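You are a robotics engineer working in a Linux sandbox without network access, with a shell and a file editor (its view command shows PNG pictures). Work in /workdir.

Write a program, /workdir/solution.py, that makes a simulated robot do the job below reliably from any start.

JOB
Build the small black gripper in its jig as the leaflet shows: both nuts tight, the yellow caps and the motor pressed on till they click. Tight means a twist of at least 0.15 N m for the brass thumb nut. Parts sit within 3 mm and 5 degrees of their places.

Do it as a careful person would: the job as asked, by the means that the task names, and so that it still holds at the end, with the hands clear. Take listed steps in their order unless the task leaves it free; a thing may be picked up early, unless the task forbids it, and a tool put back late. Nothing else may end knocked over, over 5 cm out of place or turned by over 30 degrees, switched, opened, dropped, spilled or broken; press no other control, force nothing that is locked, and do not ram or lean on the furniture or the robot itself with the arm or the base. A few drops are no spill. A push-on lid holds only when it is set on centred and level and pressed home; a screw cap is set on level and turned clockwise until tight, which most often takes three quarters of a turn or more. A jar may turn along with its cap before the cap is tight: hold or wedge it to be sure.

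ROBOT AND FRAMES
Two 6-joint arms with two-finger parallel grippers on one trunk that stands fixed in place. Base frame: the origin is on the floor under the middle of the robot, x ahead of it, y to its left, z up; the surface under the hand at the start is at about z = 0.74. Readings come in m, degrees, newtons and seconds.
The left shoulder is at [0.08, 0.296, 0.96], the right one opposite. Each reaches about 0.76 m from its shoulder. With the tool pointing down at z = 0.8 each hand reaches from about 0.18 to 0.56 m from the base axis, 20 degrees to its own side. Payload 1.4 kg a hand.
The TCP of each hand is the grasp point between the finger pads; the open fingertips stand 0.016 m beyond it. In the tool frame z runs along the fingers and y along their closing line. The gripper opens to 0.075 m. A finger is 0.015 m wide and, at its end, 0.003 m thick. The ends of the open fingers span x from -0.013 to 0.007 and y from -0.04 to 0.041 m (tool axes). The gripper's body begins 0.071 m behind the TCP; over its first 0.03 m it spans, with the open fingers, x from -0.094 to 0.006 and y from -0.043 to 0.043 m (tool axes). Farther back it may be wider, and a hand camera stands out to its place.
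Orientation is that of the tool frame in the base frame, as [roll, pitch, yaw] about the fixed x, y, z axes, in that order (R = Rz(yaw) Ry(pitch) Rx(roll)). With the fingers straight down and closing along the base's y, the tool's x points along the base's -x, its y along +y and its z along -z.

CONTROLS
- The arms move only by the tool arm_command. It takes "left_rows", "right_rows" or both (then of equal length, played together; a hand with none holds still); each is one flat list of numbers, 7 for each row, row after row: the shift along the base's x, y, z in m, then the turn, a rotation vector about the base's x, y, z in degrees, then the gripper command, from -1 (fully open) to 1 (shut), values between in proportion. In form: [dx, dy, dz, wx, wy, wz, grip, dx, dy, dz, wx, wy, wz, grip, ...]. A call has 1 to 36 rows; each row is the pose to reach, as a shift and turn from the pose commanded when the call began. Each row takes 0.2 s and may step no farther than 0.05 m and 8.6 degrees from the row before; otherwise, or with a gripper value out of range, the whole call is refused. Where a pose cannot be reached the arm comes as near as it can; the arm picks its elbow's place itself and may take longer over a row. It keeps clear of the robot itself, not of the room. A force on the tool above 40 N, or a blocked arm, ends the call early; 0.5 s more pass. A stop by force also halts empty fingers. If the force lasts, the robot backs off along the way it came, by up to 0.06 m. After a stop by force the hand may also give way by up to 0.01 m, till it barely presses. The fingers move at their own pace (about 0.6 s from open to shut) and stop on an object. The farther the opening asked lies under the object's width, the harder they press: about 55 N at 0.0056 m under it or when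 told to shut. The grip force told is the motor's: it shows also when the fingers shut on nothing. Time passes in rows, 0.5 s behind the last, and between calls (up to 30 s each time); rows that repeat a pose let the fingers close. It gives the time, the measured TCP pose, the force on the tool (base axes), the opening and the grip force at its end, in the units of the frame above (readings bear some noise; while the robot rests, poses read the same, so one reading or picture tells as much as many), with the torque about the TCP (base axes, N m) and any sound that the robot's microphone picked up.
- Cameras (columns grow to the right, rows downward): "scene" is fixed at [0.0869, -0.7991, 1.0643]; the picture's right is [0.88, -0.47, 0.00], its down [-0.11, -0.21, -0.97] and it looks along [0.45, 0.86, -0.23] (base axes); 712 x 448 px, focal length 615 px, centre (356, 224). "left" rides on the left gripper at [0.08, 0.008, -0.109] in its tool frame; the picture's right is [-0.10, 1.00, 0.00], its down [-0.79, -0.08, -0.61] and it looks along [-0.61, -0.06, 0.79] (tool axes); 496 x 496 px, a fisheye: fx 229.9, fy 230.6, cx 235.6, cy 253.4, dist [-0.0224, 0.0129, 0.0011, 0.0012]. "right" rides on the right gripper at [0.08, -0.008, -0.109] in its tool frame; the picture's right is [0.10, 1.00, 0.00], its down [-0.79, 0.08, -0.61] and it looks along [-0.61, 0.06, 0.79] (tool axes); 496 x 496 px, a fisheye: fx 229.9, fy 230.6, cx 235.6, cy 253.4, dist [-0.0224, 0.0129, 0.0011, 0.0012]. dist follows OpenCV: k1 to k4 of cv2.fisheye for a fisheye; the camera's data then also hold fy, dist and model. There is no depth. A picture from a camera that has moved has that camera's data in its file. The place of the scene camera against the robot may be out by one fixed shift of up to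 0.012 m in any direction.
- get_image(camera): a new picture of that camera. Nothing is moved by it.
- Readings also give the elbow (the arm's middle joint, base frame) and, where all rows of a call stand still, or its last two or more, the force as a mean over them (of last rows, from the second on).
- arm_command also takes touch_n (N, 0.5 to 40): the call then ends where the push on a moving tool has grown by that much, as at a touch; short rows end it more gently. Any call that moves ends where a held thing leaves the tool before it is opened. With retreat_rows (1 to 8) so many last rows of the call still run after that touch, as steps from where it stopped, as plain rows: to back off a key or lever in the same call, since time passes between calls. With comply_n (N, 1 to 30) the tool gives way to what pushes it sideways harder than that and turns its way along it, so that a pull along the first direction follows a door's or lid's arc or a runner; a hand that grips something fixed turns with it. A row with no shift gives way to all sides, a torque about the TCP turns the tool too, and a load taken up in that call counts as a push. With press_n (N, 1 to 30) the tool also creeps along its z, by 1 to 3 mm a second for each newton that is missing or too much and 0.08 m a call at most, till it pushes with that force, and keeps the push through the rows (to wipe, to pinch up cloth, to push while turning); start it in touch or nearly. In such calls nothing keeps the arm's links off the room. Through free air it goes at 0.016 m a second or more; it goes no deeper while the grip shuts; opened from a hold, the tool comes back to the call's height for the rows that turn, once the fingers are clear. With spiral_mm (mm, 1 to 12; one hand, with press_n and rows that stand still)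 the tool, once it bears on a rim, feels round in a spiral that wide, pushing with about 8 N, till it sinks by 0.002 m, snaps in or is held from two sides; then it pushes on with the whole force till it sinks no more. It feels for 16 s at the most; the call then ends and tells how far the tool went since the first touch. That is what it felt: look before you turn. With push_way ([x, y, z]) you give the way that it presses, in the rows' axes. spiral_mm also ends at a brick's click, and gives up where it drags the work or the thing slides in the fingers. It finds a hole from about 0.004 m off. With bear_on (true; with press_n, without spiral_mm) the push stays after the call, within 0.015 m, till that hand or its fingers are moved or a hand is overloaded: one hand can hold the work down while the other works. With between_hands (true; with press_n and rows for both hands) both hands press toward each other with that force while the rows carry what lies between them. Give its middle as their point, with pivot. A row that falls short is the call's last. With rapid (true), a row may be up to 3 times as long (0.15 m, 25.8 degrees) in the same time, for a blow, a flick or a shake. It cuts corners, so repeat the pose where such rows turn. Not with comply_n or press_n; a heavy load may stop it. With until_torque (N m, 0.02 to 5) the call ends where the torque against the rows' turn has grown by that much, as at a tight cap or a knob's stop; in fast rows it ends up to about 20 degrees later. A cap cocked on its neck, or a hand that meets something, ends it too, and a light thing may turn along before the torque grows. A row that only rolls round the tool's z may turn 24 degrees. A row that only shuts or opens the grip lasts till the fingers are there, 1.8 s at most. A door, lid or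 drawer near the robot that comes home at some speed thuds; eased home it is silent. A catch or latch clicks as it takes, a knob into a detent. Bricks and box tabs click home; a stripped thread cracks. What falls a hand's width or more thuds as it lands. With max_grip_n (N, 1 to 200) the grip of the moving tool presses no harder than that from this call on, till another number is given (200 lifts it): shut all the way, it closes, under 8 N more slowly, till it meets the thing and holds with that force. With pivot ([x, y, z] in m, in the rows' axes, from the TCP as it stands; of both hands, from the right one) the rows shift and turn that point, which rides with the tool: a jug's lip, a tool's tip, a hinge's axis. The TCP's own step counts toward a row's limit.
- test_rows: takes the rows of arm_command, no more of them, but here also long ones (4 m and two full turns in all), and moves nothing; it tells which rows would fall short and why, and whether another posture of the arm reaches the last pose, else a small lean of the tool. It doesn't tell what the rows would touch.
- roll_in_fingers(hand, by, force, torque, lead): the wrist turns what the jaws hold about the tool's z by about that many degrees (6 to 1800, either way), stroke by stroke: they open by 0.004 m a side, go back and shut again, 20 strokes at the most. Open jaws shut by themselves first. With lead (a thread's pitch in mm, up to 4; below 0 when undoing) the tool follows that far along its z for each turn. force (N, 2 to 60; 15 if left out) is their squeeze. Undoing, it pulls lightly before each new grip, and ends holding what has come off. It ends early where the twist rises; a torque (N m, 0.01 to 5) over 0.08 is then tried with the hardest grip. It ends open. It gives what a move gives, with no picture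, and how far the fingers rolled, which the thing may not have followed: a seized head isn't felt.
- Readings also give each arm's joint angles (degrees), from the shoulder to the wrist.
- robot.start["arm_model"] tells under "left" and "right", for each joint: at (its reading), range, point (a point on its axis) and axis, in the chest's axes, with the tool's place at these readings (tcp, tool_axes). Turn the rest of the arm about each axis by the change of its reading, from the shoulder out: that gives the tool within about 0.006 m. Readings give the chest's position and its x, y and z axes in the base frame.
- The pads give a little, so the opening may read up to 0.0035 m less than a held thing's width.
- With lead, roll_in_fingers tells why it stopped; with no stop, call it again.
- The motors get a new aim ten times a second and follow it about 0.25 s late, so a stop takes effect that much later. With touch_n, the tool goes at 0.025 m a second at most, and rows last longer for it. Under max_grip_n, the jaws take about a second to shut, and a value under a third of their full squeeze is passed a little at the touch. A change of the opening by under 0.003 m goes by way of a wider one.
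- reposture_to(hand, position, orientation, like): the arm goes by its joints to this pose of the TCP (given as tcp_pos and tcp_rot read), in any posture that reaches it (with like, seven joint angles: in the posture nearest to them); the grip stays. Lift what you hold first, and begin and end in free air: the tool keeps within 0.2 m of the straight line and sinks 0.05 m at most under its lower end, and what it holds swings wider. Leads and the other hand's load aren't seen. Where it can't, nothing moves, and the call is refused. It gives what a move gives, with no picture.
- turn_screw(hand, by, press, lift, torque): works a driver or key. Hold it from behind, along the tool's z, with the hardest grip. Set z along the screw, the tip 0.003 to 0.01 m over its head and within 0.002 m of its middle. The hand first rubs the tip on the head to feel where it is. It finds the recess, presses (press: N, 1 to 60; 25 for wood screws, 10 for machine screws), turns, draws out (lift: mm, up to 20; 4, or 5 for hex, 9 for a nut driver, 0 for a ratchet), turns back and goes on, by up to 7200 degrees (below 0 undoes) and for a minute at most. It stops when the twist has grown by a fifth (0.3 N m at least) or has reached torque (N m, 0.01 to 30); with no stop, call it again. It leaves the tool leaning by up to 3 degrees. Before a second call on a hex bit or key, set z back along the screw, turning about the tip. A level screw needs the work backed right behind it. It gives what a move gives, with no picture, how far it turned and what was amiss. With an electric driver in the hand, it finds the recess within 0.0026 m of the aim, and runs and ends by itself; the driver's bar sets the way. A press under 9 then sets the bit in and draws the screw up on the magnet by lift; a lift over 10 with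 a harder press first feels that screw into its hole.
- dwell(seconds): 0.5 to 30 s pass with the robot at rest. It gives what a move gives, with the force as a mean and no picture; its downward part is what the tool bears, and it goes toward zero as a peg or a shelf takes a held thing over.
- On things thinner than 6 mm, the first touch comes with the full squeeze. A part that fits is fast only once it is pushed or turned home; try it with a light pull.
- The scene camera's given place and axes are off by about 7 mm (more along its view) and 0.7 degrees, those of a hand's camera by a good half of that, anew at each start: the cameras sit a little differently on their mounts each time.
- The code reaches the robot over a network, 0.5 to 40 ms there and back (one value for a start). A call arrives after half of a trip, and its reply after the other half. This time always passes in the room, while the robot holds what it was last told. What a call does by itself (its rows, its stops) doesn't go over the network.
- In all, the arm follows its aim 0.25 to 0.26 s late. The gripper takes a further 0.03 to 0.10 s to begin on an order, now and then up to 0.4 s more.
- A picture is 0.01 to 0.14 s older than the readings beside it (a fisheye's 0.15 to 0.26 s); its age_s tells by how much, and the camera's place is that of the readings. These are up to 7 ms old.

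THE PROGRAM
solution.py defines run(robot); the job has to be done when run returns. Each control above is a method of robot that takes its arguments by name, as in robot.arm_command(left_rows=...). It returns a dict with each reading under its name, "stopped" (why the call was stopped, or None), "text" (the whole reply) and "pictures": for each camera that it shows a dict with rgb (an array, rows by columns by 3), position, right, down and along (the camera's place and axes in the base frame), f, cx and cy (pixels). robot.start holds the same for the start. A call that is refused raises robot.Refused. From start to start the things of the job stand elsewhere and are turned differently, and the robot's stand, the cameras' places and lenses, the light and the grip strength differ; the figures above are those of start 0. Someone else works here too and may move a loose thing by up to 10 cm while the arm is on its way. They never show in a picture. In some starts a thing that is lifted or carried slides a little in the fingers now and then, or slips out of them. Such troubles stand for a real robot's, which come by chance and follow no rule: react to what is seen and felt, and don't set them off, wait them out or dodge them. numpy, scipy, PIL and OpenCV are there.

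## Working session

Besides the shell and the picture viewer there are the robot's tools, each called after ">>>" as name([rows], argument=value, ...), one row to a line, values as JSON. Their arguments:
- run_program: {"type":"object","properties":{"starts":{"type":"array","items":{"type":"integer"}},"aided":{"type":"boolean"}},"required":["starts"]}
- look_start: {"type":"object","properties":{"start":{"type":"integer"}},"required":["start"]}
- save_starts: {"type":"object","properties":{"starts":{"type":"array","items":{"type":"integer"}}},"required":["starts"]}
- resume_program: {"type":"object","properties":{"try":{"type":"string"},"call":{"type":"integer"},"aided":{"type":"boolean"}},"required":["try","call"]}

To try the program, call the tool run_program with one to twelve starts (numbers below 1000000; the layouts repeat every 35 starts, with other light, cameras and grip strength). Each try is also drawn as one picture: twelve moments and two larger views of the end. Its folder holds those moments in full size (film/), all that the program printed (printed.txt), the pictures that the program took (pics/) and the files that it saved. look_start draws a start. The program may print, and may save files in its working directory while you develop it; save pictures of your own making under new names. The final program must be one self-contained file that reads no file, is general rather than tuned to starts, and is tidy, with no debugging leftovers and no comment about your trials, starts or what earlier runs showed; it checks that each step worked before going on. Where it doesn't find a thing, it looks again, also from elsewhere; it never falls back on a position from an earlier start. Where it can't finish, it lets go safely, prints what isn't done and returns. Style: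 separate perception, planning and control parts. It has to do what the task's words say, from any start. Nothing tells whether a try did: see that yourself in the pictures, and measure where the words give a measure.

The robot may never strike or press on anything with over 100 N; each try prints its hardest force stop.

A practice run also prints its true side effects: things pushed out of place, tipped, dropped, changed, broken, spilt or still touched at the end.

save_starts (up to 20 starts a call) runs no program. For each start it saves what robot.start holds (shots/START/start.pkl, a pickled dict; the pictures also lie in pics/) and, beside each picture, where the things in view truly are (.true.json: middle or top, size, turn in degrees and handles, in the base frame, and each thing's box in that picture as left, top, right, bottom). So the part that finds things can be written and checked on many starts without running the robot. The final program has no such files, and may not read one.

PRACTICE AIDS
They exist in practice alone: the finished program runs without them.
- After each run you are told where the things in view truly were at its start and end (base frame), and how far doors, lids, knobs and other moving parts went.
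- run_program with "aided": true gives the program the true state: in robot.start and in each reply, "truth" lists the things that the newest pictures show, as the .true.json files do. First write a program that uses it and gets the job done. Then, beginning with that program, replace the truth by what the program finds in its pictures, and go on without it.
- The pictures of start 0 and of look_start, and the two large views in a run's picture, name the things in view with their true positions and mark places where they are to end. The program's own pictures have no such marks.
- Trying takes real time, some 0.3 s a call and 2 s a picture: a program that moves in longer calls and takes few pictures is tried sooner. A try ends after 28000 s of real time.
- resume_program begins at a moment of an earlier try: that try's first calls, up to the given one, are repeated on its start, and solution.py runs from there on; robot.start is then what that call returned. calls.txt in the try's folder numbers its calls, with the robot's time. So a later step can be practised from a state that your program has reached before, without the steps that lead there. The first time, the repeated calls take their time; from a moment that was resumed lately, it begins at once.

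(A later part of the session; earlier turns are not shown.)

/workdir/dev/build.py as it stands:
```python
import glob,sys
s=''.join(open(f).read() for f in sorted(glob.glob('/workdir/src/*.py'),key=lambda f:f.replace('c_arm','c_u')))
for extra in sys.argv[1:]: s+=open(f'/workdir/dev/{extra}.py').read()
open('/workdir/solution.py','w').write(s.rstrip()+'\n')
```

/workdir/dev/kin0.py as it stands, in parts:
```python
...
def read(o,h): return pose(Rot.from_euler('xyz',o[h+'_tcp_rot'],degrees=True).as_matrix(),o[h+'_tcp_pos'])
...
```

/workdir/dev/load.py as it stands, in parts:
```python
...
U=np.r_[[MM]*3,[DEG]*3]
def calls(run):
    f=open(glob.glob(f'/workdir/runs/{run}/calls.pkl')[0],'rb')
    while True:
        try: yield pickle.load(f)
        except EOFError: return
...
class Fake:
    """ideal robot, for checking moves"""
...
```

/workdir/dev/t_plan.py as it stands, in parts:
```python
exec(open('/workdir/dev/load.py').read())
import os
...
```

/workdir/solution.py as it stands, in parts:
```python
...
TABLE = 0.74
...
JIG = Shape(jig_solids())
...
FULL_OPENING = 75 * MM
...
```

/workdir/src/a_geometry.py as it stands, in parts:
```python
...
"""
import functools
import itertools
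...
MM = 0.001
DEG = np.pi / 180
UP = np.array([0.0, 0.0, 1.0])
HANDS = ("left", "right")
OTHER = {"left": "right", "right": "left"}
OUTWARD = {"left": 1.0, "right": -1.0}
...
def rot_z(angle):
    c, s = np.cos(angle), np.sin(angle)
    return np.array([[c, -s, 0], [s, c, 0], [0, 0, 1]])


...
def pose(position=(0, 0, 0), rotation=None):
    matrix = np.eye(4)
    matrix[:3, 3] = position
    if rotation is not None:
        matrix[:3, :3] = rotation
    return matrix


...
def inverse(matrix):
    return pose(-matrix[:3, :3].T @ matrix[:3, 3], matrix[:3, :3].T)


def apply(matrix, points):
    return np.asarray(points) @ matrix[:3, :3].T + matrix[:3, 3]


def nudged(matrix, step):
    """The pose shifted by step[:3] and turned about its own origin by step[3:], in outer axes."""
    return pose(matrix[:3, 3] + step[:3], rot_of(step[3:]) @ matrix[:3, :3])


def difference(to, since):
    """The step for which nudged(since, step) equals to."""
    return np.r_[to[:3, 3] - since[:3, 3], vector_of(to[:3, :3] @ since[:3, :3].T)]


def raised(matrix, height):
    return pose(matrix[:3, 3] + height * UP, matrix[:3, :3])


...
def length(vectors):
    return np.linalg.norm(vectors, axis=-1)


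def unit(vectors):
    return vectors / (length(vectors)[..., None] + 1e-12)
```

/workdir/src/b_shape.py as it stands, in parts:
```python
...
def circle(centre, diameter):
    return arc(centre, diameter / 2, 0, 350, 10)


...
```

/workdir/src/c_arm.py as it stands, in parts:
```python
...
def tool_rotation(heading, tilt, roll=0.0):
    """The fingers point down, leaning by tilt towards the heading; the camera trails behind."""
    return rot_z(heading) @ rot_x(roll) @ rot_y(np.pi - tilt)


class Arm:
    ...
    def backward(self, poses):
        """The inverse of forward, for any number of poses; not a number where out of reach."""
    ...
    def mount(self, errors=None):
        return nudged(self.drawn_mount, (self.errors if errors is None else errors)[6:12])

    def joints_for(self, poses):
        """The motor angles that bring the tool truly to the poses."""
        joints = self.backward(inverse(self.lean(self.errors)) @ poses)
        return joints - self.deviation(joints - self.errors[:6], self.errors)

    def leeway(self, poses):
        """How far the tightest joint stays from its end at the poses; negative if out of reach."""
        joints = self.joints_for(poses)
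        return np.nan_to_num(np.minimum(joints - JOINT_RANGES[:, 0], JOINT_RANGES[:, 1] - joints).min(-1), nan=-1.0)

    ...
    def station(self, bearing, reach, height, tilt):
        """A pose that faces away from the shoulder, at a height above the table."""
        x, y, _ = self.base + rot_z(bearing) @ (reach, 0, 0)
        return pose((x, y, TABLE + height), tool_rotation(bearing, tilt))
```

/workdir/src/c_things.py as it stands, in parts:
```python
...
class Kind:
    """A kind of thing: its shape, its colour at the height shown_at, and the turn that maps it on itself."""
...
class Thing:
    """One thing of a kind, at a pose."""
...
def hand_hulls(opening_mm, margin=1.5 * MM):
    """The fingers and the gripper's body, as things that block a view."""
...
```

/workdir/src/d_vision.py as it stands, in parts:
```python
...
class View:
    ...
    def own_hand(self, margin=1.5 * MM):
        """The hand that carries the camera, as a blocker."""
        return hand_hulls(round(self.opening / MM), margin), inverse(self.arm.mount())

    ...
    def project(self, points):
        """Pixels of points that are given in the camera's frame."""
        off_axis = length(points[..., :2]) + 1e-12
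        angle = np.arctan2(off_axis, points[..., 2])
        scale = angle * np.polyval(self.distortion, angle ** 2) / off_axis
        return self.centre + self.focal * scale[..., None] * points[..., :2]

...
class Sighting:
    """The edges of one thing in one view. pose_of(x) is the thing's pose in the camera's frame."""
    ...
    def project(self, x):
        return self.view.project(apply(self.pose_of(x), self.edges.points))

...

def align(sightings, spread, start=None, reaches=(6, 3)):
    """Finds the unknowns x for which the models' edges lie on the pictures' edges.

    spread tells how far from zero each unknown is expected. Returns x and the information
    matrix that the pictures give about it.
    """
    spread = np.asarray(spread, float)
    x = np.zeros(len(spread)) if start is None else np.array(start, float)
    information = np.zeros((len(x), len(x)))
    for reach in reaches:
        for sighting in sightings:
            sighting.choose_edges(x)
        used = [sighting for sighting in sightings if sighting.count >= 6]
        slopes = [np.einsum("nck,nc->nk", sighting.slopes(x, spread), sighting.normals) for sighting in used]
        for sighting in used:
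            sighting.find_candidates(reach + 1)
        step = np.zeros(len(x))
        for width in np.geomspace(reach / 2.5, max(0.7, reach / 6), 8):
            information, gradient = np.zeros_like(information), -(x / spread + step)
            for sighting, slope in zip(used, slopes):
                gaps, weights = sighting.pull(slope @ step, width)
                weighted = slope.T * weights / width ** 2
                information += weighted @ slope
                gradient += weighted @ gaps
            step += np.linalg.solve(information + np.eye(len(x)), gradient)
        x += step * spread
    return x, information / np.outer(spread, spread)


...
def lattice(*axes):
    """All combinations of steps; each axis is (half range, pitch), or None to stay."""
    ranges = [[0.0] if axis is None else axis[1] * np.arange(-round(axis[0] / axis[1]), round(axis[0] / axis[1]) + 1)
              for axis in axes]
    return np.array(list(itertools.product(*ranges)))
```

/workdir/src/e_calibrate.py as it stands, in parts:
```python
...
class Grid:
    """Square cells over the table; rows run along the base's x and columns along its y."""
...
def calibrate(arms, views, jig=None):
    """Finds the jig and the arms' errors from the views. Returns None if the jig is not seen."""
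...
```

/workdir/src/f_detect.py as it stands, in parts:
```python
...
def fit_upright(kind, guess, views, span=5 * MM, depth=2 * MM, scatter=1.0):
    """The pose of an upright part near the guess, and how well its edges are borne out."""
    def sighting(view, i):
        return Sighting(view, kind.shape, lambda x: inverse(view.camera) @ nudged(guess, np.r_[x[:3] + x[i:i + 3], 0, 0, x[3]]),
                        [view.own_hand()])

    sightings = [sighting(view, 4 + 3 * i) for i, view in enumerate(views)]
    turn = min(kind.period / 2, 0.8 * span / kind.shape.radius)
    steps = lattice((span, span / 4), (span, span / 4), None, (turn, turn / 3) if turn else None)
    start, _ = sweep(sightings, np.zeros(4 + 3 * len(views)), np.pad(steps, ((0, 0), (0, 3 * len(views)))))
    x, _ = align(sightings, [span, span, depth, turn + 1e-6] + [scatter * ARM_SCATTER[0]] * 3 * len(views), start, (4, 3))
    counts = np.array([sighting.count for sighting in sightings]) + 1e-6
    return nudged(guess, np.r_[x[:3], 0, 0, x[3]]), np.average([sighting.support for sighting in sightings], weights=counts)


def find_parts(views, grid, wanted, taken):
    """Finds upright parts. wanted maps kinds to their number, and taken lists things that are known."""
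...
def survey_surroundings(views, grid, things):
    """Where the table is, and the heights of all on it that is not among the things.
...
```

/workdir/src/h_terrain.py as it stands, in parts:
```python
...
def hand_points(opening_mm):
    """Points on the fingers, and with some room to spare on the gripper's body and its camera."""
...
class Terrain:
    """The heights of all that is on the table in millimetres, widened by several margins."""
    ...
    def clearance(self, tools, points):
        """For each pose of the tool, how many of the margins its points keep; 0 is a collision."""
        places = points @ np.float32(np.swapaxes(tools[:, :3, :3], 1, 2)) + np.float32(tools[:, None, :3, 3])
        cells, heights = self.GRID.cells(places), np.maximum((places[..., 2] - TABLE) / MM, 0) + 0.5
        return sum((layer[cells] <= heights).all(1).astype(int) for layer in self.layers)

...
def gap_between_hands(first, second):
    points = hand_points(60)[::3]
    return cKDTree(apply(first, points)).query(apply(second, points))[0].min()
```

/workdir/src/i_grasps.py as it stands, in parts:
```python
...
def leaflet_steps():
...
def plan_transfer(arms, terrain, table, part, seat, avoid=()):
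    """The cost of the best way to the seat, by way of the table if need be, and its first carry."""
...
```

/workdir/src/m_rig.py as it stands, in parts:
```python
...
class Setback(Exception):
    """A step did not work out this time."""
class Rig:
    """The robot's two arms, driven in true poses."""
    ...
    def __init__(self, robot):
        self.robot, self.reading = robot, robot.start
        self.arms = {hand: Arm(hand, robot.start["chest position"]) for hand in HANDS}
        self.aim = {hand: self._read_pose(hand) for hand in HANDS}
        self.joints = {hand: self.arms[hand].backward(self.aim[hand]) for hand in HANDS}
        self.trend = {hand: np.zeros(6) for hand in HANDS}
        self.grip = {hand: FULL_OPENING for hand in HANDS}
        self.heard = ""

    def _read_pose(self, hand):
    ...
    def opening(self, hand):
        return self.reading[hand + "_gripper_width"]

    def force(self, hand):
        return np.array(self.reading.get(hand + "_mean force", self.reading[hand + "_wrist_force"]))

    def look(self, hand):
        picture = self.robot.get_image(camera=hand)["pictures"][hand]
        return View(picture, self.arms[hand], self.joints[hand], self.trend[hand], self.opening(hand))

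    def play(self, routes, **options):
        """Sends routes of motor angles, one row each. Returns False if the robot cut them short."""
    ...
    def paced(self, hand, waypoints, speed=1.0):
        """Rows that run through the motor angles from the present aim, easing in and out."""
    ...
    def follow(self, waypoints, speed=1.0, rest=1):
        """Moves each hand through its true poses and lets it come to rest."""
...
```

View /tmp/a.png

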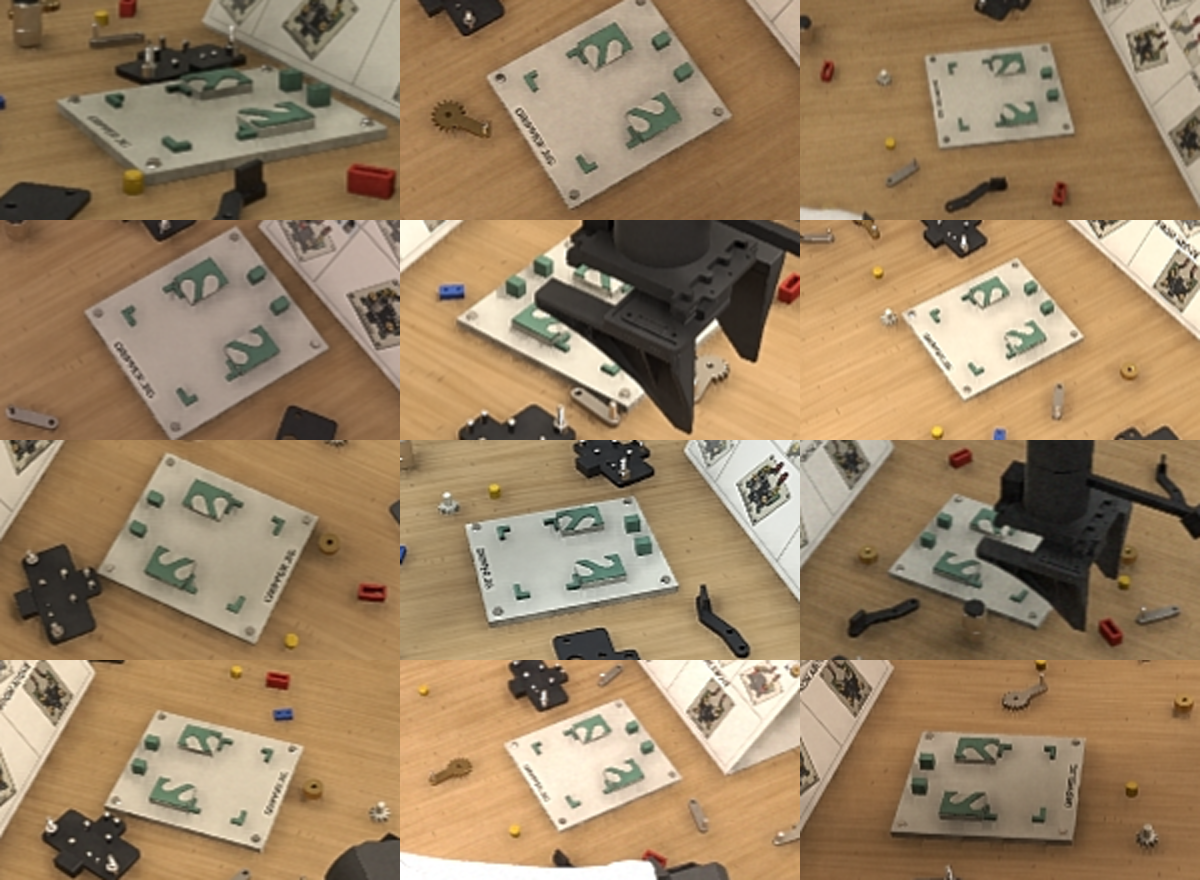

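```bash
cd /workdir && cat > src/g_bench.py <<'E'
# ======================================================================================
# Perception: the work in the jig, seen by both hands
# ======================================================================================

CAMERA_SPREAD = np.r_[[1.5 * MM] * 3, [0.3 * DEG] * 3]


def fit_together(views, fixed, free, hands=(), reaches=(5, 3)):
    """Fits the cameras to the fixed things and, along with them, the poses of the free things.

    free maps things to the spread of their six coordinates; hands lists (hand, tool pose, opening).
    Returns the free things at their fitted poses, scored by how well their edges are borne out.
    """
    things = list(fixed) + list(free)
    first = {key: 6 * i for i, key in enumerate(list(views) + list(free))}

    def place_of(thing, x):
        return nudged(thing.place, x[first[thing]:first[thing] + 6]) if thing in free else thing.place

    def sighting(view, thing):
        into = inverse(view.camera)
        blockers = [view.own_hand()] + [(other.kind.shape, into @ other.place) for other in things if other is not thing]
        blockers += [(hand_hulls(round(opening / MM)), into @ tool) for hand, tool, opening in hands if hand != view.arm.hand]
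        return Sighting(view, thing.kind.shape,
                        lambda x: inverse(nudged(view.camera, x[first[view]:first[view] + 6])) @ place_of(thing, x), blockers)

    sightings = {thing: [sighting(view, thing) for view in views] for thing in things}
    x, _ = align(sum(sightings.values(), []), np.concatenate([CAMERA_SPREAD] * len(views) + list(free.values())), None, reaches)
    DEBUG(fit=(views, sightings, x))
    return [Thing(thing.kind, place_of(thing, x), mean_support(sightings[thing])) for thing in free]


E
cat > src/j_routes.py <<'E'
# ======================================================================================
# Planning: routes and viewpoints
# ======================================================================================


def rest_pose(arm):
    return arm.station(20 * DEG * OUTWARD[arm.hand], 0.27, 0.215, 12 * DEG)


def survey_poses(arms):
    """Stations from which the two hands, side by side, see the whole table."""
    stations = [(0.27, 40, 12), (0.27, 0, 12), (0.27, -40, 12), (0.46, -30, 20), (0.48, 0, 22), (0.46, 30, 20)]
    return [{hand: arm.station(bearing * DEG, reach, 0.215, tilt * DEG) for hand, arm in arms.items()}
            for reach, bearing, tilt in stations]


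def calibration_poses(arm, jig):
    """Views of the jig from nearby, with the wrist turned in various ways."""
    side, poses = OUTWARD[arm.hand], []
    offsets = lattice((0.135, 0.03), (0.21, 0.03), (0.02, 0.02)) + (-0.06, 0, 0.12)
    for turn, tilt, roll in ((0, 35, 0), (-45, 22, 15), (-60, 15, -15), (0, 10, 0), (60, 15, 15), (45, 22, -15)):
        rotation = tool_rotation(arm.bearing(jig.middle) + turn * DEG * side, tilt * DEG, roll * DEG * side)
        tools = np.array([pose(jig.place[:3, 3] + offset, rotation) for offset in offsets])
        tools = tools[arm.leeway(tools) > 4 * DEG]
        if len(tools):
            rays = np.array([apply(inverse(tool @ arm.mount()), jig.middle) for tool in tools])
            poses.append(tools[np.argmin(length(unit(rays) - (0, -0.5, 0.86)) + 2 * length(rays))])
    return poses


def plan_route(arm, terrain, start, goal, points):
    """Waypoints on which the points that ride with the tool pass clear of everything, or None."""
    def drawn_back(tool, back, up):
        return pose(up * UP - rot_z(arm.bearing(tool[:3, 3])) @ (back, 0, 0)) @ tool

    def clear(corners):
        if arm.leeway(np.array(corners[1:])).min() < 1.5 * DEG:
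            return False
        joints = arm.joints_for(np.array(corners))
        path = np.vstack([np.linspace(a, b, int(abs(b - a).max() / DEG) + 2) for a, b in zip(joints, joints[1:])])
        tools = np.array([arm.tool(angles) for angles in path])
        from_ends = np.minimum(*(abs(path - joints[end]).max(1) for end in (0, -1)))
        tools[:, 2, 3] -= np.minimum(from_ends * 0.1, 12 * MM)
        return (terrain.clearance(tools, points) >= np.minimum(from_ends // (1.5 * DEG), 3)).all()

    detours = [(0, 0), (0, 0.03), (0.03, 0.06), (0.08, 0.09), (0.15, 0.15)]
    for first, last in sorted(itertools.product(detours, repeat=2), key=np.sum):
        corners = [start, drawn_back(start, *first), drawn_back(goal, *last), goal]
        if clear(corners):
            return corners[1:]
    return None


def observer_pose(arm, terrain, target, worker):
    """A pose from which the arm's camera sees the target from aside, clear of the working hand."""
    seen_by_worker = unit(target - apply(worker, arm.drawn_mount[:3, 3]))
    choices = []
    for azimuth, swivel, tilt in itertools.product(np.arange(-180, 180, 12) * DEG, np.arange(-40, 41, 20) * DEG, TILTS[2::2]):
        turn = tool_rotation(azimuth + swivel, tilt)
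        for distance, height in itertools.product((0.13, 0.17, 0.21, 0.26, 0.32), (0.11, 0.15, 0.19)):
            ray = np.array([distance * np.cos(azimuth), distance * np.sin(azimuth), -height])
            x, y, z = unit(ray @ turn)
            if -0.36 < x < 0.15 and abs(y) < 0.55 and z > 0:
                cost = length(ray) / length(np.cross(unit(ray), seen_by_worker))
                choices.append((cost, pose(target - ray - turn @ arm.drawn_mount[:3, 3], turn)))
    tools = np.array([tool for _, tool in sorted(choices, key=lambda choice: choice[0])])
    aside = (tools[:, 1, 3] - worker[1, 3]) * OUTWARD[arm.hand] > 0
    for tool in tools[aside & (arm.leeway(tools) > 4 * DEG) & (tools[:, 2, 3] > TABLE + 0.06)]:
        if gap_between_hands(tool, worker) > 0.07 and terrain.clearance(raised(tool, -0.015)[None], hand_points(75))[0] == 3:
            return tool
    return rest_pose(arm)


E
python - <<'E'
s=open('/workdir/src/f_detect.py').read()
s=s.replace('''    counts = np.array([sighting.count for sighting in sightings]) + 1e-6
    return nudged(guess, np.r_[x[:3], 0, 0, x[3]]), np.average([sighting.support for sighting in sightings], weights=counts)
''','''    return nudged(guess, np.r_[x[:3], 0, 0, x[3]]), mean_support(sightings)
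''')
open('/workdir/src/f_detect.py','w').write(s)
s=open('/workdir/src/d_vision.py').read()
s=s.replace('''def align(sightings''','''def mean_support(sightings):
    return np.average([sighting.support for sighting in sightings], weights=[sighting.count + 1e-6 for sighting in sightings])


def align(sightings''')
open('/workdir/src/d_vision.py','w').write(s)
s=open('/workdir/src/m_rig.py').read()
s=s.replace('''        self.heard = ""
''','''        self.lag = {hand: np.zeros(6) for hand in HANDS}
        self.heard = ""
''')
s=s.rstrip()+'''

    def ease(self, hand, goal, speed=0.1, learn=0.6, **options):
        """A fine move to a true pose. It allows for how far the soft joints lately lagged behind."""
        arm = self.arms[hand]
        route = self.paced(hand, [arm.joints_for(goal) + self.lag[hand] + self.trend[hand] * arm.errors[17:]], speed)
        if self.play({hand: route}, **options):
            self.lag[hand] += learn * (route[-1] - self.joints[hand] - self.lag[hand])
        return difference(goal, self.tool(hand))

    def set_grip(self, hand, opening, **options):
        self.grip[hand] = opening
        self.play({hand: [self.arms[hand].backward(self.aim[hand])] * 2}, **options)


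'''
open('/workdir/src/m_rig.py','w').write(s)
E
cat > src/n_builder.py <<'E'
# ======================================================================================
# Control: doing the job
# ======================================================================================


class Builder:
    """Keeps track of where everything is, and works through the leaflet."""

    def __init__(self, robot):
        self.rig = Rig(robot)
        self.arms = self.rig.arms
        self.steps = leaflet_steps()
        self.jig, self.loose, self.built = None, [], {}

    def terrain(self, without=None):
        return Terrain(self.surroundings, [self.jig, *self.built.values(), *(part for part in self.loose if part is not without)])

    def survey(self):
        rig, views = self.rig, []
        for poses in survey_poses(self.arms):
            rig.follow({hand: [tool] for hand, tool in poses.items()})
            views += [rig.look(hand) for hand in HANDS]
        self.jig = Thing(JIG, calibrate(self.arms, views))
        close_ups = []
        for hand, arm in self.arms.items():
            rig.follow({OTHER[hand]: [rest_pose(self.arms[OTHER[hand]])]})
            for tool in calibration_poses(arm, self.jig):
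                rig.follow({hand: [tool]})
                close_ups.append(rig.look(hand))
        self.jig.place = calibrate(self.arms, views + close_ups, self.jig.place)
        wanted = collections.Counter(step.kind for step in self.steps)
        self.loose = find_parts(views, Grid((0.16, -0.7), (0.86, 0.7), 2 * MM), wanted, [self.jig])
        self.table, self.surroundings = survey_surroundings(views, Terrain.COARSE, self.loose + [self.jig])

    def travel(self, hand, goal, carried=None):
        rig = self.rig
        start, points = rig.tool(hand), hand_points(round(max(rig.grip[hand], rig.opening(hand)) / MM))
        if carried:
            points = np.vstack([points, apply(self.in_hand, carried.kind.shape.sole[::3])])
        route = plan_route(self.arms[hand], self.terrain(carried), start, goal, points)
        if route is None:
            raise Setback("there is no free way")
        rig.follow({hand: route}, 0.7 if carried else 1.0)
        rig.lag[hand] = np.zeros(6)

    def park(self, hand):
        rest = rest_pose(self.arms[hand])
        if length(self.rig.tool(hand)[:3, 3] - rest[:3, 3]) > 0.02:
            self.travel(hand, rest)

    def pick(self, part, transfer):
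        rig, grasp, hand = self.rig, transfer.grasp, transfer.grasp.hand
        part.place = transfer.source
        self.park(OTHER[hand])
        rig.grip[hand] = FULL_OPENING
        self.travel(hand, raised(part.place @ grasp.tool, HOVER))
        views = [rig.look(hand)]
        place, support = fit_upright(part.kind, part.place, views, 4 * MM, 0.7 * MM)
        DEBUG("hover", difference(place, part.place) / U, support)
        part.place = place
        rig.grip[hand] = grasp.opening(14 * MM)
        for height, speed, learn in ((0.022, 0.3, 1.0), (0.008, 0.12, 0.6), (0 if grasp.level else -2.5 * MM, 0.08, 0.0)):
            error = rig.ease(hand, raised(part.place @ grasp.tool, height), speed, learn)
            DEBUG("down", error / U, rig.force(hand))
        rig.set_grip(hand, 0.0)
        DEBUG("shut", rig.opening(hand) / MM, difference(part.place @ grasp.tool, rig.tool(hand)) / U)
        self.in_hand = inverse(rig.tool(hand)) @ part.place
        self.in_hand[1, 3] = inverse(grasp.tool)[1, 3]
        rig.look(hand)
        rig.lag[hand] = np.zeros(6)
        rig.ease(hand, raised(part.place @ grasp.tool, HOVER), 0.3, 0.0)
        DEBUG("lifted", rig.opening(hand) / MM)

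    def watch(self, hand, part):
        rig = self.rig
        views = [rig.look(each) for each in HANDS]
        part.place = rig.tool(hand) @ self.in_hand
        hands = [(each, rig.tool(each), rig.opening(each)) for each in HANDS]
        seen, = fit_together(views, [self.jig, *self.built.values()], {part: np.r_[[2 * MM] * 3, [2 * DEG] * 3]}, hands, (7, 4, 3))
        DEBUG("watch", difference(seen.place, part.place) / U, seen.score)
        self.in_hand = inverse(rig.tool(hand)) @ seen.place

    def put(self, step, part, transfer):
        rig, grasp, hand = self.rig, transfer.grasp, transfer.grasp.hand
        depth = step.depth if transfer.final else 0.0

        def tool_at(height):
            return raised(transfer.goal, height) @ inverse(self.in_hand)

        self.travel(hand, tool_at(HOVER), part)
        rig.ease(hand, tool_at(depth + 0.016), 0.2, 1.0)
        if transfer.final:
            other = OTHER[hand]
            rig.grip[other] = FULL_OPENING
            self.travel(other, observer_pose(self.arms[other], self.terrain(part), apply(raised(transfer.goal, depth), part.kind.shape.middle), tool_at(depth)))
            self.watch(hand, part)
            DEBUG("near", rig.ease(hand, tool_at(depth + 0.009), 0.06) / U)
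            DEBUG("near", rig.ease(hand, tool_at(depth + 0.004), 0.04, 0.4) / U)
            self.watch(hand, part)
        error = rig.ease(hand, tool_at(-0.003), 0.03, 0.0)
        DEBUG("in", error / U, rig.force(hand))
        if error[2] < -0.005:
            angles = np.arange(30) * 0.9
            radii = np.r_[np.linspace(0.5, 3, 26), 2, 1, 0, 0] * MM
            tools = np.array([pose(rot_z(a) @ (r, 0, 0)) @ tool_at(-0.003) for a, r in zip(angles, radii)])
            rig.play({hand: self.arms[hand].joints_for(tools) + rig.lag[hand]})
            DEBUG("dither", difference(tool_at(-0.003), rig.tool(hand)) / U, rig.force(hand))
        if transfer.final:
            self.watch(hand, part)
        rig.set_grip(hand, grasp.opening(6 * MM))
        rig.lag[hand] = np.zeros(6)
        rig.ease(hand, tool_at(HOVER), 0.2, 0.0)
        part.place = transfer.goal
        if transfer.final:
            views = [rig.look(each) for each in HANDS]
            hands = [(each, rig.tool(each), rig.opening(each)) for each in HANDS]
            seen, = fit_together(views, [self.jig, *self.built.values()], {part: np.r_[[2 * MM] * 3, [2 * DEG] * 3]}, hands)
            DEBUG("seated", difference(inverse(self.jig.place) @ seen.place, inverse(self.jig.place) @ part.place) / U, seen.score)

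    def do_step(self, step):
        while step.label not in self.built:
            seat = self.jig.place @ step.seat
            plans = [(*plan_transfer(self.arms, self.terrain(part), self.table, part, seat), part)
                     for part in self.loose if part.kind is step.kind]
            cost, transfer, part = min(plans, key=lambda plan: plan[0])
            DEBUG("==", step.label, transfer.grasp.hand, transfer.grasp.width / MM, transfer.grasp.tilt / DEG, transfer.final, cost)
            self.pick(part, transfer)
            self.put(step, part, transfer)
            if transfer.final:
                self.loose.remove(part)
                self.built[step.label] = part


E
sed -i 's/^import functools/import collections\nimport functools/' src/a_geometry.py
cat > dev/harness.py <<'E'

# ---- development harness (not part of the final program) ----
import pickle as _pk, time as _time, os as _os, glob as _glob, json as _json, traceback as _tb
np.set_printoptions(precision=1, suppress=True, linewidth=220, floatmode='fixed')
U = np.r_[[MM] * 3, [DEG] * 3]
_log = None; _rec = None
def DEBUG(*a, **k):
    if a: print('%3d' % _rec.n, *[('%.2f' % v if isinstance(v, float) else v) for v in a], file=_log, flush=True)
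    if 'fit' in k:
        views, sights, x = k['fit']; ims = []
        last = list(sights.values())[-1]
        for i, v in enumerate(views):
            c = v.project(apply(last[i].pose_of(x), last[i].shape.middle)); sc = 3 if last[i].shape.radius < 0.04 else 2
            M = np.array([[-sc, 0, 190 + sc * c[0]], [0, -sc, 120 + sc * c[1]]])
            im = cv2.warpAffine(v.rgb[..., ::-1], M, (380, 260), flags=cv2.INTER_CUBIC); im = (255 * (im / 255.) ** 0.7).astype('u1'); raw = im.copy()
            for ss in sights.values():
                if ss[i].count:
                    for q in ss[i].project(x) @ M[:, :2].T + M[:, 2]:
                        cv2.circle(im, tuple(np.round(q * 8).astype(int)), 3, (255, 0, 255) if ss is last else (255, 255, 0), -1, cv2.LINE_AA, 3)
            ims += [raw, im]
        cv2.imwrite('fit%04d.jpg' % _rec.n, np.hstack(ims), [cv2.IMWRITE_JPEG_QUALITY, 93])
class _P(_pk.Pickler):
    def persistent_id(s, o):
        if isinstance(o, Kind): return ('kind', o.name)
        if isinstance(o, _Rec): return ('robot', 0)
        if isinstance(o, type) and globals().get(o.__name__) is o and o.__module__ == Kind.__module__: return ('class', o.__name__)
class _Un(_pk.Unpickler):
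    def persistent_load(s, p):
        if p[0] == 'robot': return _rec
        if p[0] == 'class': return globals()[p[1]]
        return [k for k in globals().values() if isinstance(k, Kind) and k.name == p[1]][0]
class _Rec:
    def __init__(s, robot):
        s._r = robot; s.start = robot.start; s.Refused = robot.Refused; s.n = 0; s.last = robot.start
        s._f = open('calls.pkl', 'wb'); _pk.dump(('start', {}, robot.start), s._f)
    def __getattr__(s, name):
        if name.startswith('_'): raise AttributeError(name)
        def call(**k):
            o = getattr(s._r, name)(**k); s.n += 1
            _pk.dump((name, k, o), s._f); s._f.flush(); s.last = o
            if name != 'get_image':
                extra = [l for l in o['text'].split('\n') if not l.startswith(('left_', 'right_', 'chest', 'time', 'stops so far')) and 'joints allow' not in l]
                if extra: DEBUG('   [t=%.0f]' % o.get('time_s', 0), ' | '.join(extra)[:400])
            return o
        return call
def _key(o): return '%s_%s' % ('_'.join('%.3f' % v for v in o['left_tcp_pos']), '_'.join('%.3f' % v for v in o['right_tcp_pos']))
def SAVE(b, tag, *extra):
    if 'time_s' not in _rec.last: b.rig.reading = _rec.dwell(seconds=0.5)
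    o = _rec.last
    with open('state%04d.pkl' % _rec.n, 'wb') as f: _P(f).dump((_rec.n, b, extra))
    with open('/workdir/runs/index.txt', 'a') as f: print(_os.path.abspath('state%04d.pkl' % _rec.n), *o['left_tcp_pos'], *o['right_tcp_pos'], o['time_s'] * 1e-4, file=f)
    DEBUG('SAVED', tag, 't=%.0f' % o['time_s'])
def run(robot):
    global _log, _rec
    cv2.setNumThreads(1); t = _time.time(); _log = open('log.txt', 'w'); _rec = _Rec(robot); o = robot.start
    try:
        if o['time_s'] > 0:
            rows = [l.split() for l in open('/workdir/runs/index.txt')][::-1]
            gap, f = min((length(np.array(r[1:], float) - np.r_[o['left_tcp_pos'], o['right_tcp_pos'], o['time_s'] * 1e-4]), r[0]) for r in rows)
            _rec.n, b, extra = _Un(open(f, 'rb')).load(); DEBUG('resumed', f, gap * 1000); b.steps = leaflet_steps()
        else:
            b, extra = Builder(_rec), (); b.survey(); SAVE(b, 'survey')
        experiment(b, *extra)
    except Exception:
        DEBUG(_tb.format_exc()); print(_tb.format_exc()[-600:])
    print('real %.0f cpu %.0f' % (_time.time() - t, _time.process_time()))
E
cat > dev/x1.py <<'E'
def experiment(b):
    for step in b.steps[:9]:
        if step.label not in b.built: b.do_step(step); SAVE(b, step.label)
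E
python - <<'E'
s=open('/workdir/dev/load.py').read()
s=s.replace("def calls(run):","def DEBUG(*a,**k):\n    if a: print(*a)\ndef calls(run):");open('/workdir/dev/load.py','w').write(s)
E
cat > /tmp/t.py <<'E'
exec(open('/workdir/dev/load.py').read())
arms,views,jig,P=survey(0)
b=Builder(Fake(0));b.jig,b.loose=jig,P;b.table,b.surroundings=survey_surroundings(views[:12],Terrain.COARSE,P+[jig])
def fit_upright(k,p,*a): return p,1.
_ft=fit_together
def fit_together(v,f,fr,*a):
    t=time.time();_ft(v,f,fr,*a);print('%.1f'%(time.time()-t),end=' ');return list(fr)
_op=observer_pose
def observer_pose(arm,te,tg,w):
    t=time.time();o=_op(arm,te,tg,w);r=tg-apply(o,arm.drawn_mount[:3,3]);print('obs %.1fs'%(time.time()-t),r,np.arccos(unit(r)@unit(tg-apply(w,arm.drawn_mount[:3,3])))/DEG);return o
def DEBUG(*a,**k):
    if a and a[0]=='==': print(*a)
for st in b.steps[:9]: b.do_step(st)
print(b.rig.robot.t)
E
python /tmp/t.py; python dev/build.py x1 harness; df -h /workdir | tail -1
```

```text
== body left 54.0 10.0 False 2.0075
== body left 29.0 10.0 True 1.0045
obs 0.3s [-0.08  0.25 -0.19] 80.14027210632418
0.1 0.1 0.1 0.1 == brass gear link left 5.8 17.0 True 2.891125
obs 0.3s [ 0.21  0.15 -0.11] 92.98451922282102
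0.2 0.2 0.2 0.1 == steel gear link right 5.8 17.0 True 2.891141242518685
obs 0.2s [-0.1  -0.3  -0.11] 68.32938790789996
0.2 0.2 0.2 0.1 == left idler link left 5.8 24.0 True 3.088
obs 0.3s [ 0.14  0.16 -0.19] 89.38036107372925
0.2 0.2 0.2 0.1 == right idler link right 5.8 17.0 True 2.891125
obs 0.3s [ 0.03 -0.26 -0.11] 80.90823323906048
0.3 0.3 0.3 0.2 == sensor right 24.0 10.0 True 1.6044999999999998
obs 0.3s [-0.1  -0.3  -0.11] 84.87929588456267
0.3 0.3 0.3 0.2 == pinion left 8.0 10.0 True 1.0045
obs 0.3s [ 0.03  0.26 -0.19] 78.37314693970416
0.3 0.3 0.3 0.2 == left finger right 14.8 10.0 False 2.094125
== left finger left 14.8 17.0 True 1.0911250000000001
obs 0.3s [-0.03  0.26 -0.19] 87.46390927922738
0.3 0.3 0.3 0.2 == right finger right 14.8 17.0 True 1.0911250000000001
obs 0.3s [ 0.03 -0.26 -0.19] 78.97090289117881
0.4 0.4 0.4 0.3 361.1999999999999
/dev/vda        252G  2.4G   79G   3% /
```

>>> run_program(starts=[0,36,50])

```text
start 0: the program ran to its end; ended at 483 s after 308 calls; force stops 0; side effects: none; picture: runs/009_start0/film.png
truly, at the start (base frame, m): gripper body middle [0.536, 0.123, 0.758], turned 13.0 degrees; brass gear link middle [0.484, 0.366, 0.752], turned -152.0 degrees; idler link middle [0.516, 0.219, 0.752], turned 177.0 degrees; left gripper finger middle [0.291, 0.037, 0.753], turned 92.0 degrees; finger pad middle [0.569, 0.315, 0.748], turned 148.0 degrees; steel gear link middle [0.56, -0.334, 0.752], turned 36.0 degrees; idler link middle [0.427, -0.251, 0.752], turned 6.0 degrees; right gripper finger middle [0.429, -0.172, 0.753], turned -69.0 degrees; finger pad middle [0.529, -0.176, 0.748], turned 38.0 degrees; drive pinion middle [0.348, 0.14, 0.751], turned 93.0 degrees; gear sensor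 middle [0.355, 0.1, 0.744], turned 176.0 degrees; gripper cover middle [0.298, -0.115, 0.743], turned 46.0 degrees; pin cap middle [0.365, 0.329, 0.746], turned 79.0 degrees; pin cap middle [0.53, 0.29, 0.746], turned -152.0 degrees; brass thumb nut middle [0.439, -0.344, 0.748], turned 112.0 degrees; pin cap middle [0.584, -0.16, 0.746], turned -115.0 degrees
truly, at the end (base frame, m): gripper body middle [0.466, -0.015, 0.767], turned -90.0 degrees; brass gear link middle [0.489, 0.013, 0.77], turned 50.0 degrees; idler link middle [0.521, 0.006, 0.77], turned 64.0 degrees; left gripper finger middle [0.543, 0.021, 0.779], turned -89.0 degrees; finger pad middle [0.569, 0.315, 0.748], turned 148.0 degrees; steel gear link middle [0.33, -0.397, 0.745], turned 162.0 degrees; idler link middle [0.517, -0.039, 0.77], turned -48.0 degrees; right gripper finger middle [0.545, -0.05, 0.779], turned -90.0 degrees; finger pad middle [0.529, -0.176, 0.748], turned 38.0 degrees; drive pinion middle [0.368, 0.197, 0.751], turned 88.0 degrees; gear sensor middle [0.45, -0.033, 0.762], turned 90.0 degrees; gripper cover middle [0.298, -0.115, 0.743], turned 46.0 degrees; pin cap middle [0.365, 0.329, 0.746], turned 79.0 degrees; pin cap middle [0.53, 0.29, 0.746], turned -152.0 degrees; brass thumb nut middle [0.439, -0.344, 0.748], turned 112.0 degrees; pin cap middle [0.584, -0.16, 0.746], turned -115.0 degrees
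real 546 cpu 30

start 36: the program ran to its end; ended at 347 s after 216 calls; force stops 0; side effects: grip pinion is still touched; picture: runs/009_start36/film.png
truly, at the start (base frame, m): gripper body middle [0.429, 0.178, 0.757], turned -89.0 degrees; brass gear link middle [0.353, 0.04, 0.752], turned -56.0 degrees; idler link middle [0.543, 0.133, 0.752], turned 121.0 degrees; left gripper finger middle [0.625, 0.186, 0.753], turned 169.0 degrees; finger pad middle [0.491, 0.291, 0.748], turned 34.0 degrees; steel gear link middle [0.342, -0.191, 0.752], turned 155.0 degrees; idler link middle [0.334, -0.435, 0.752], turned 91.0 degrees; right gripper finger middle [0.541, -0.442, 0.753], turned 151.0 degrees; finger pad middle [0.525, -0.246, 0.748], turned 47.0 degrees; drive pinion middle [0.235, 0.437, 0.751], turned 161.0 degrees; gear sensor middle [0.591, 0.34, 0.744], turned 37.0 degrees; gripper cover middle [0.257, -0.298, 0.743], turned -172.0 degrees; pin cap middle [0.349, 0.331, 0.746], turned 60.0 degrees; pin cap middle [0.543, 0.292, 0.746], turned 39.0 degrees; brass thumb nut middle [0.432, -0.182, 0.748], turned 58.0 degrees; pin cap middle [0.457, -0.375, 0.746], turned 79.0 degrees
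truly, at the end (base frame, m): gripper body middle [0.467, -0.016, 0.767], turned -90.0 degrees; brass gear link middle [0.491, 0.012, 0.77], turned 51.0 degrees; idler link middle [0.518, 0.008, 0.77], turned 50.0 degrees; left gripper finger middle [0.625, 0.186, 0.753], turned 169.0 degrees; steel gear link middle [0.49, -0.044, 0.77], turned -50.0 degrees; idler link middle [0.525, -0.034, 0.77], turned -79.0 degrees; right gripper finger middle [0.541, -0.442, 0.753], turned 151.0 degrees; finger pad middle [0.525, -0.246, 0.748], turned 47.0 degrees; drive pinion middle [0.454, 0.002, 0.795], turned -90.0 degrees; gear sensor middle [0.544, 0.403, 0.744], turned 36.0 degrees; gripper cover middle [0.257, -0.298, 0.743], turned -172.0 degrees; pin cap middle [0.349, 0.331, 0.746], turned 60.0 degrees; pin cap middle [0.543, 0.292, 0.746], turned 39.0 degrees; brass thumb nut middle [0.432, -0.182, 0.748], turned 58.0 degrees; pin cap middle [0.457, -0.375, 0.746], turned 79.0 degrees; pin cap middle [0.359, -0.117, 0.746], turned -65.0 degrees
e 1546, in put
    self.travel(other, observer_pose(self.arms[other], self.terrain(part), apply(raised(transfer.goal, depth), part.kind.shape.middle), tool_at(depth)))
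    ~~~~~~~~~~~^^^^^^^^^^^^^^^^^^^^^^^^^^^^^^^^^^^^^^^^^^^^^^^^^^^^^^^^^^^^^^^^^^^^^^^^^^^^^^^^^^^^^^^^^^^^^^^^^^^^^^^^^^^^^^^^^^^^^^^^^^^^^^^^^^^^^^^^^
  File "solution.py", line 1494, in travel
    rig.follow({hand: route}, 0.7 if carried else 1.0)
    ~~~~~~~~~~^^^^^^^^^^^^^^^^^^^^^^^^^^^^^^^^^^^^^^^^
  File "solution.py", line 1437, in follow
    raise Setback("a move was cut short")
<run_path>.Setback: a move was cut short

real 400 cpu 24

start 50: the program ran to its end; ended at 366 s after 216 calls; force stops 0; side effects: grip sensor is still touched; picture: runs/009_start50/film.png
truly, at the start (base frame, m): gripper body middle [0.612, 0.27, 0.757], turned -103.0 degrees; brass gear link middle [0.728, 0.346, 0.752], turned 137.0 degrees; idler link middle [0.43, 0.196, 0.752], turned -158.0 degrees; left gripper finger middle [0.612, 0.135, 0.753], turned -8.0 degrees; finger pad middle [0.374, 0.039, 0.748], turned 54.0 degrees; steel gear link middle [0.295, -0.285, 0.752], turned -84.0 degrees; idler link middle [0.338, -0.016, 0.752], turned 48.0 degrees; right gripper finger middle [0.41, -0.252, 0.753], turned -162.0 degrees; finger pad middle [0.676, -0.172, 0.748], turned -23.0 degrees; drive pinion middle [0.335, 0.091, 0.751], turned 145.0 degrees; gear sensor middle [0.524, 0.274, 0.744], turned -132.0 degrees; gripper cover middle [0.528, -0.156, 0.743], turned 3.0 degrees; pin cap middle [0.518, 0.456, 0.746], turned -167.0 degrees; pin cap middle [0.408, 0.263, 0.746], turned -86.0 degrees; brass thumb nut middle [0.681, 0.056, 0.748], turned -13.0 degrees; pin cap middle [0.7, -0.419, 0.746], turned 64.0 degrees
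truly, at the end (base frame, m): gripper body middle [0.517, -0.016, 0.767], turned -90.0 degrees; brass gear link middle [0.558, -0.005, 0.766], turned 43.0 degrees; idler link middle [0.581, -0.027, 0.766], turned -44.0 degrees; left gripper finger middle [0.612, 0.135, 0.753], turned -8.0 degrees; finger pad middle [0.374, 0.039, 0.748], turned 54.0 degrees; steel gear link middle [0.553, -0.052, 0.778], turned -50.0 degrees; idler link middle [0.587, -0.004, 0.768], turned 60.0 degrees; right gripper finger middle [0.41, -0.252, 0.753], turned -162.0 degrees; finger pad middle [0.676, -0.172, 0.748], turned -23.0 degrees; drive pinion middle [0.335, 0.091, 0.751], turned 145.0 degrees; gear sensor middle [0.496, -0.035, 0.767], turned -105.0 degrees; gripper cover middle [0.528, -0.156, 0.743], turned 3.0 degrees; pin cap middle [0.518, 0.456, 0.746], turned -167.0 degrees; pin cap middle [0.408, 0.263, 0.746], turned -86.0 degrees; brass thumb nut middle [0.681, 0.056, 0.748], turned -13.0 degrees; pin cap middle [0.7, -0.419, 0.746], turned 64.0 degrees
ansfer)
    ~~~~~~~~^^^^^^^^^^^^^^^^^^^^^^
  File "solution.py", line 1563, in put
    rig.ease(hand, tool_at(HOVER), 0.2, 0.0)
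    ~~~~~~~~^^^^^^^^^^^^^^^^^^^^^^^^^^^^^^^^
  File "solution.py", line 1442, in ease
    route = self.paced(hand, [arm.joints_for(goal) + self.lag[hand] + self.trend[hand] * arm.errors[17:]], speed)
  File "solution.py", line 1422, in paced
    path = np.vstack([np.linspace(start, end, int(abs(end - start).max() / (3 * DEG)) + 2)[:-1]
                                              ~~~^^^^^^^^^^^^^^^^^^^^^^^^^^^^^^^^^^^^
ValueError: cannot convert float NaN to integer

real 427 cpu 24
```

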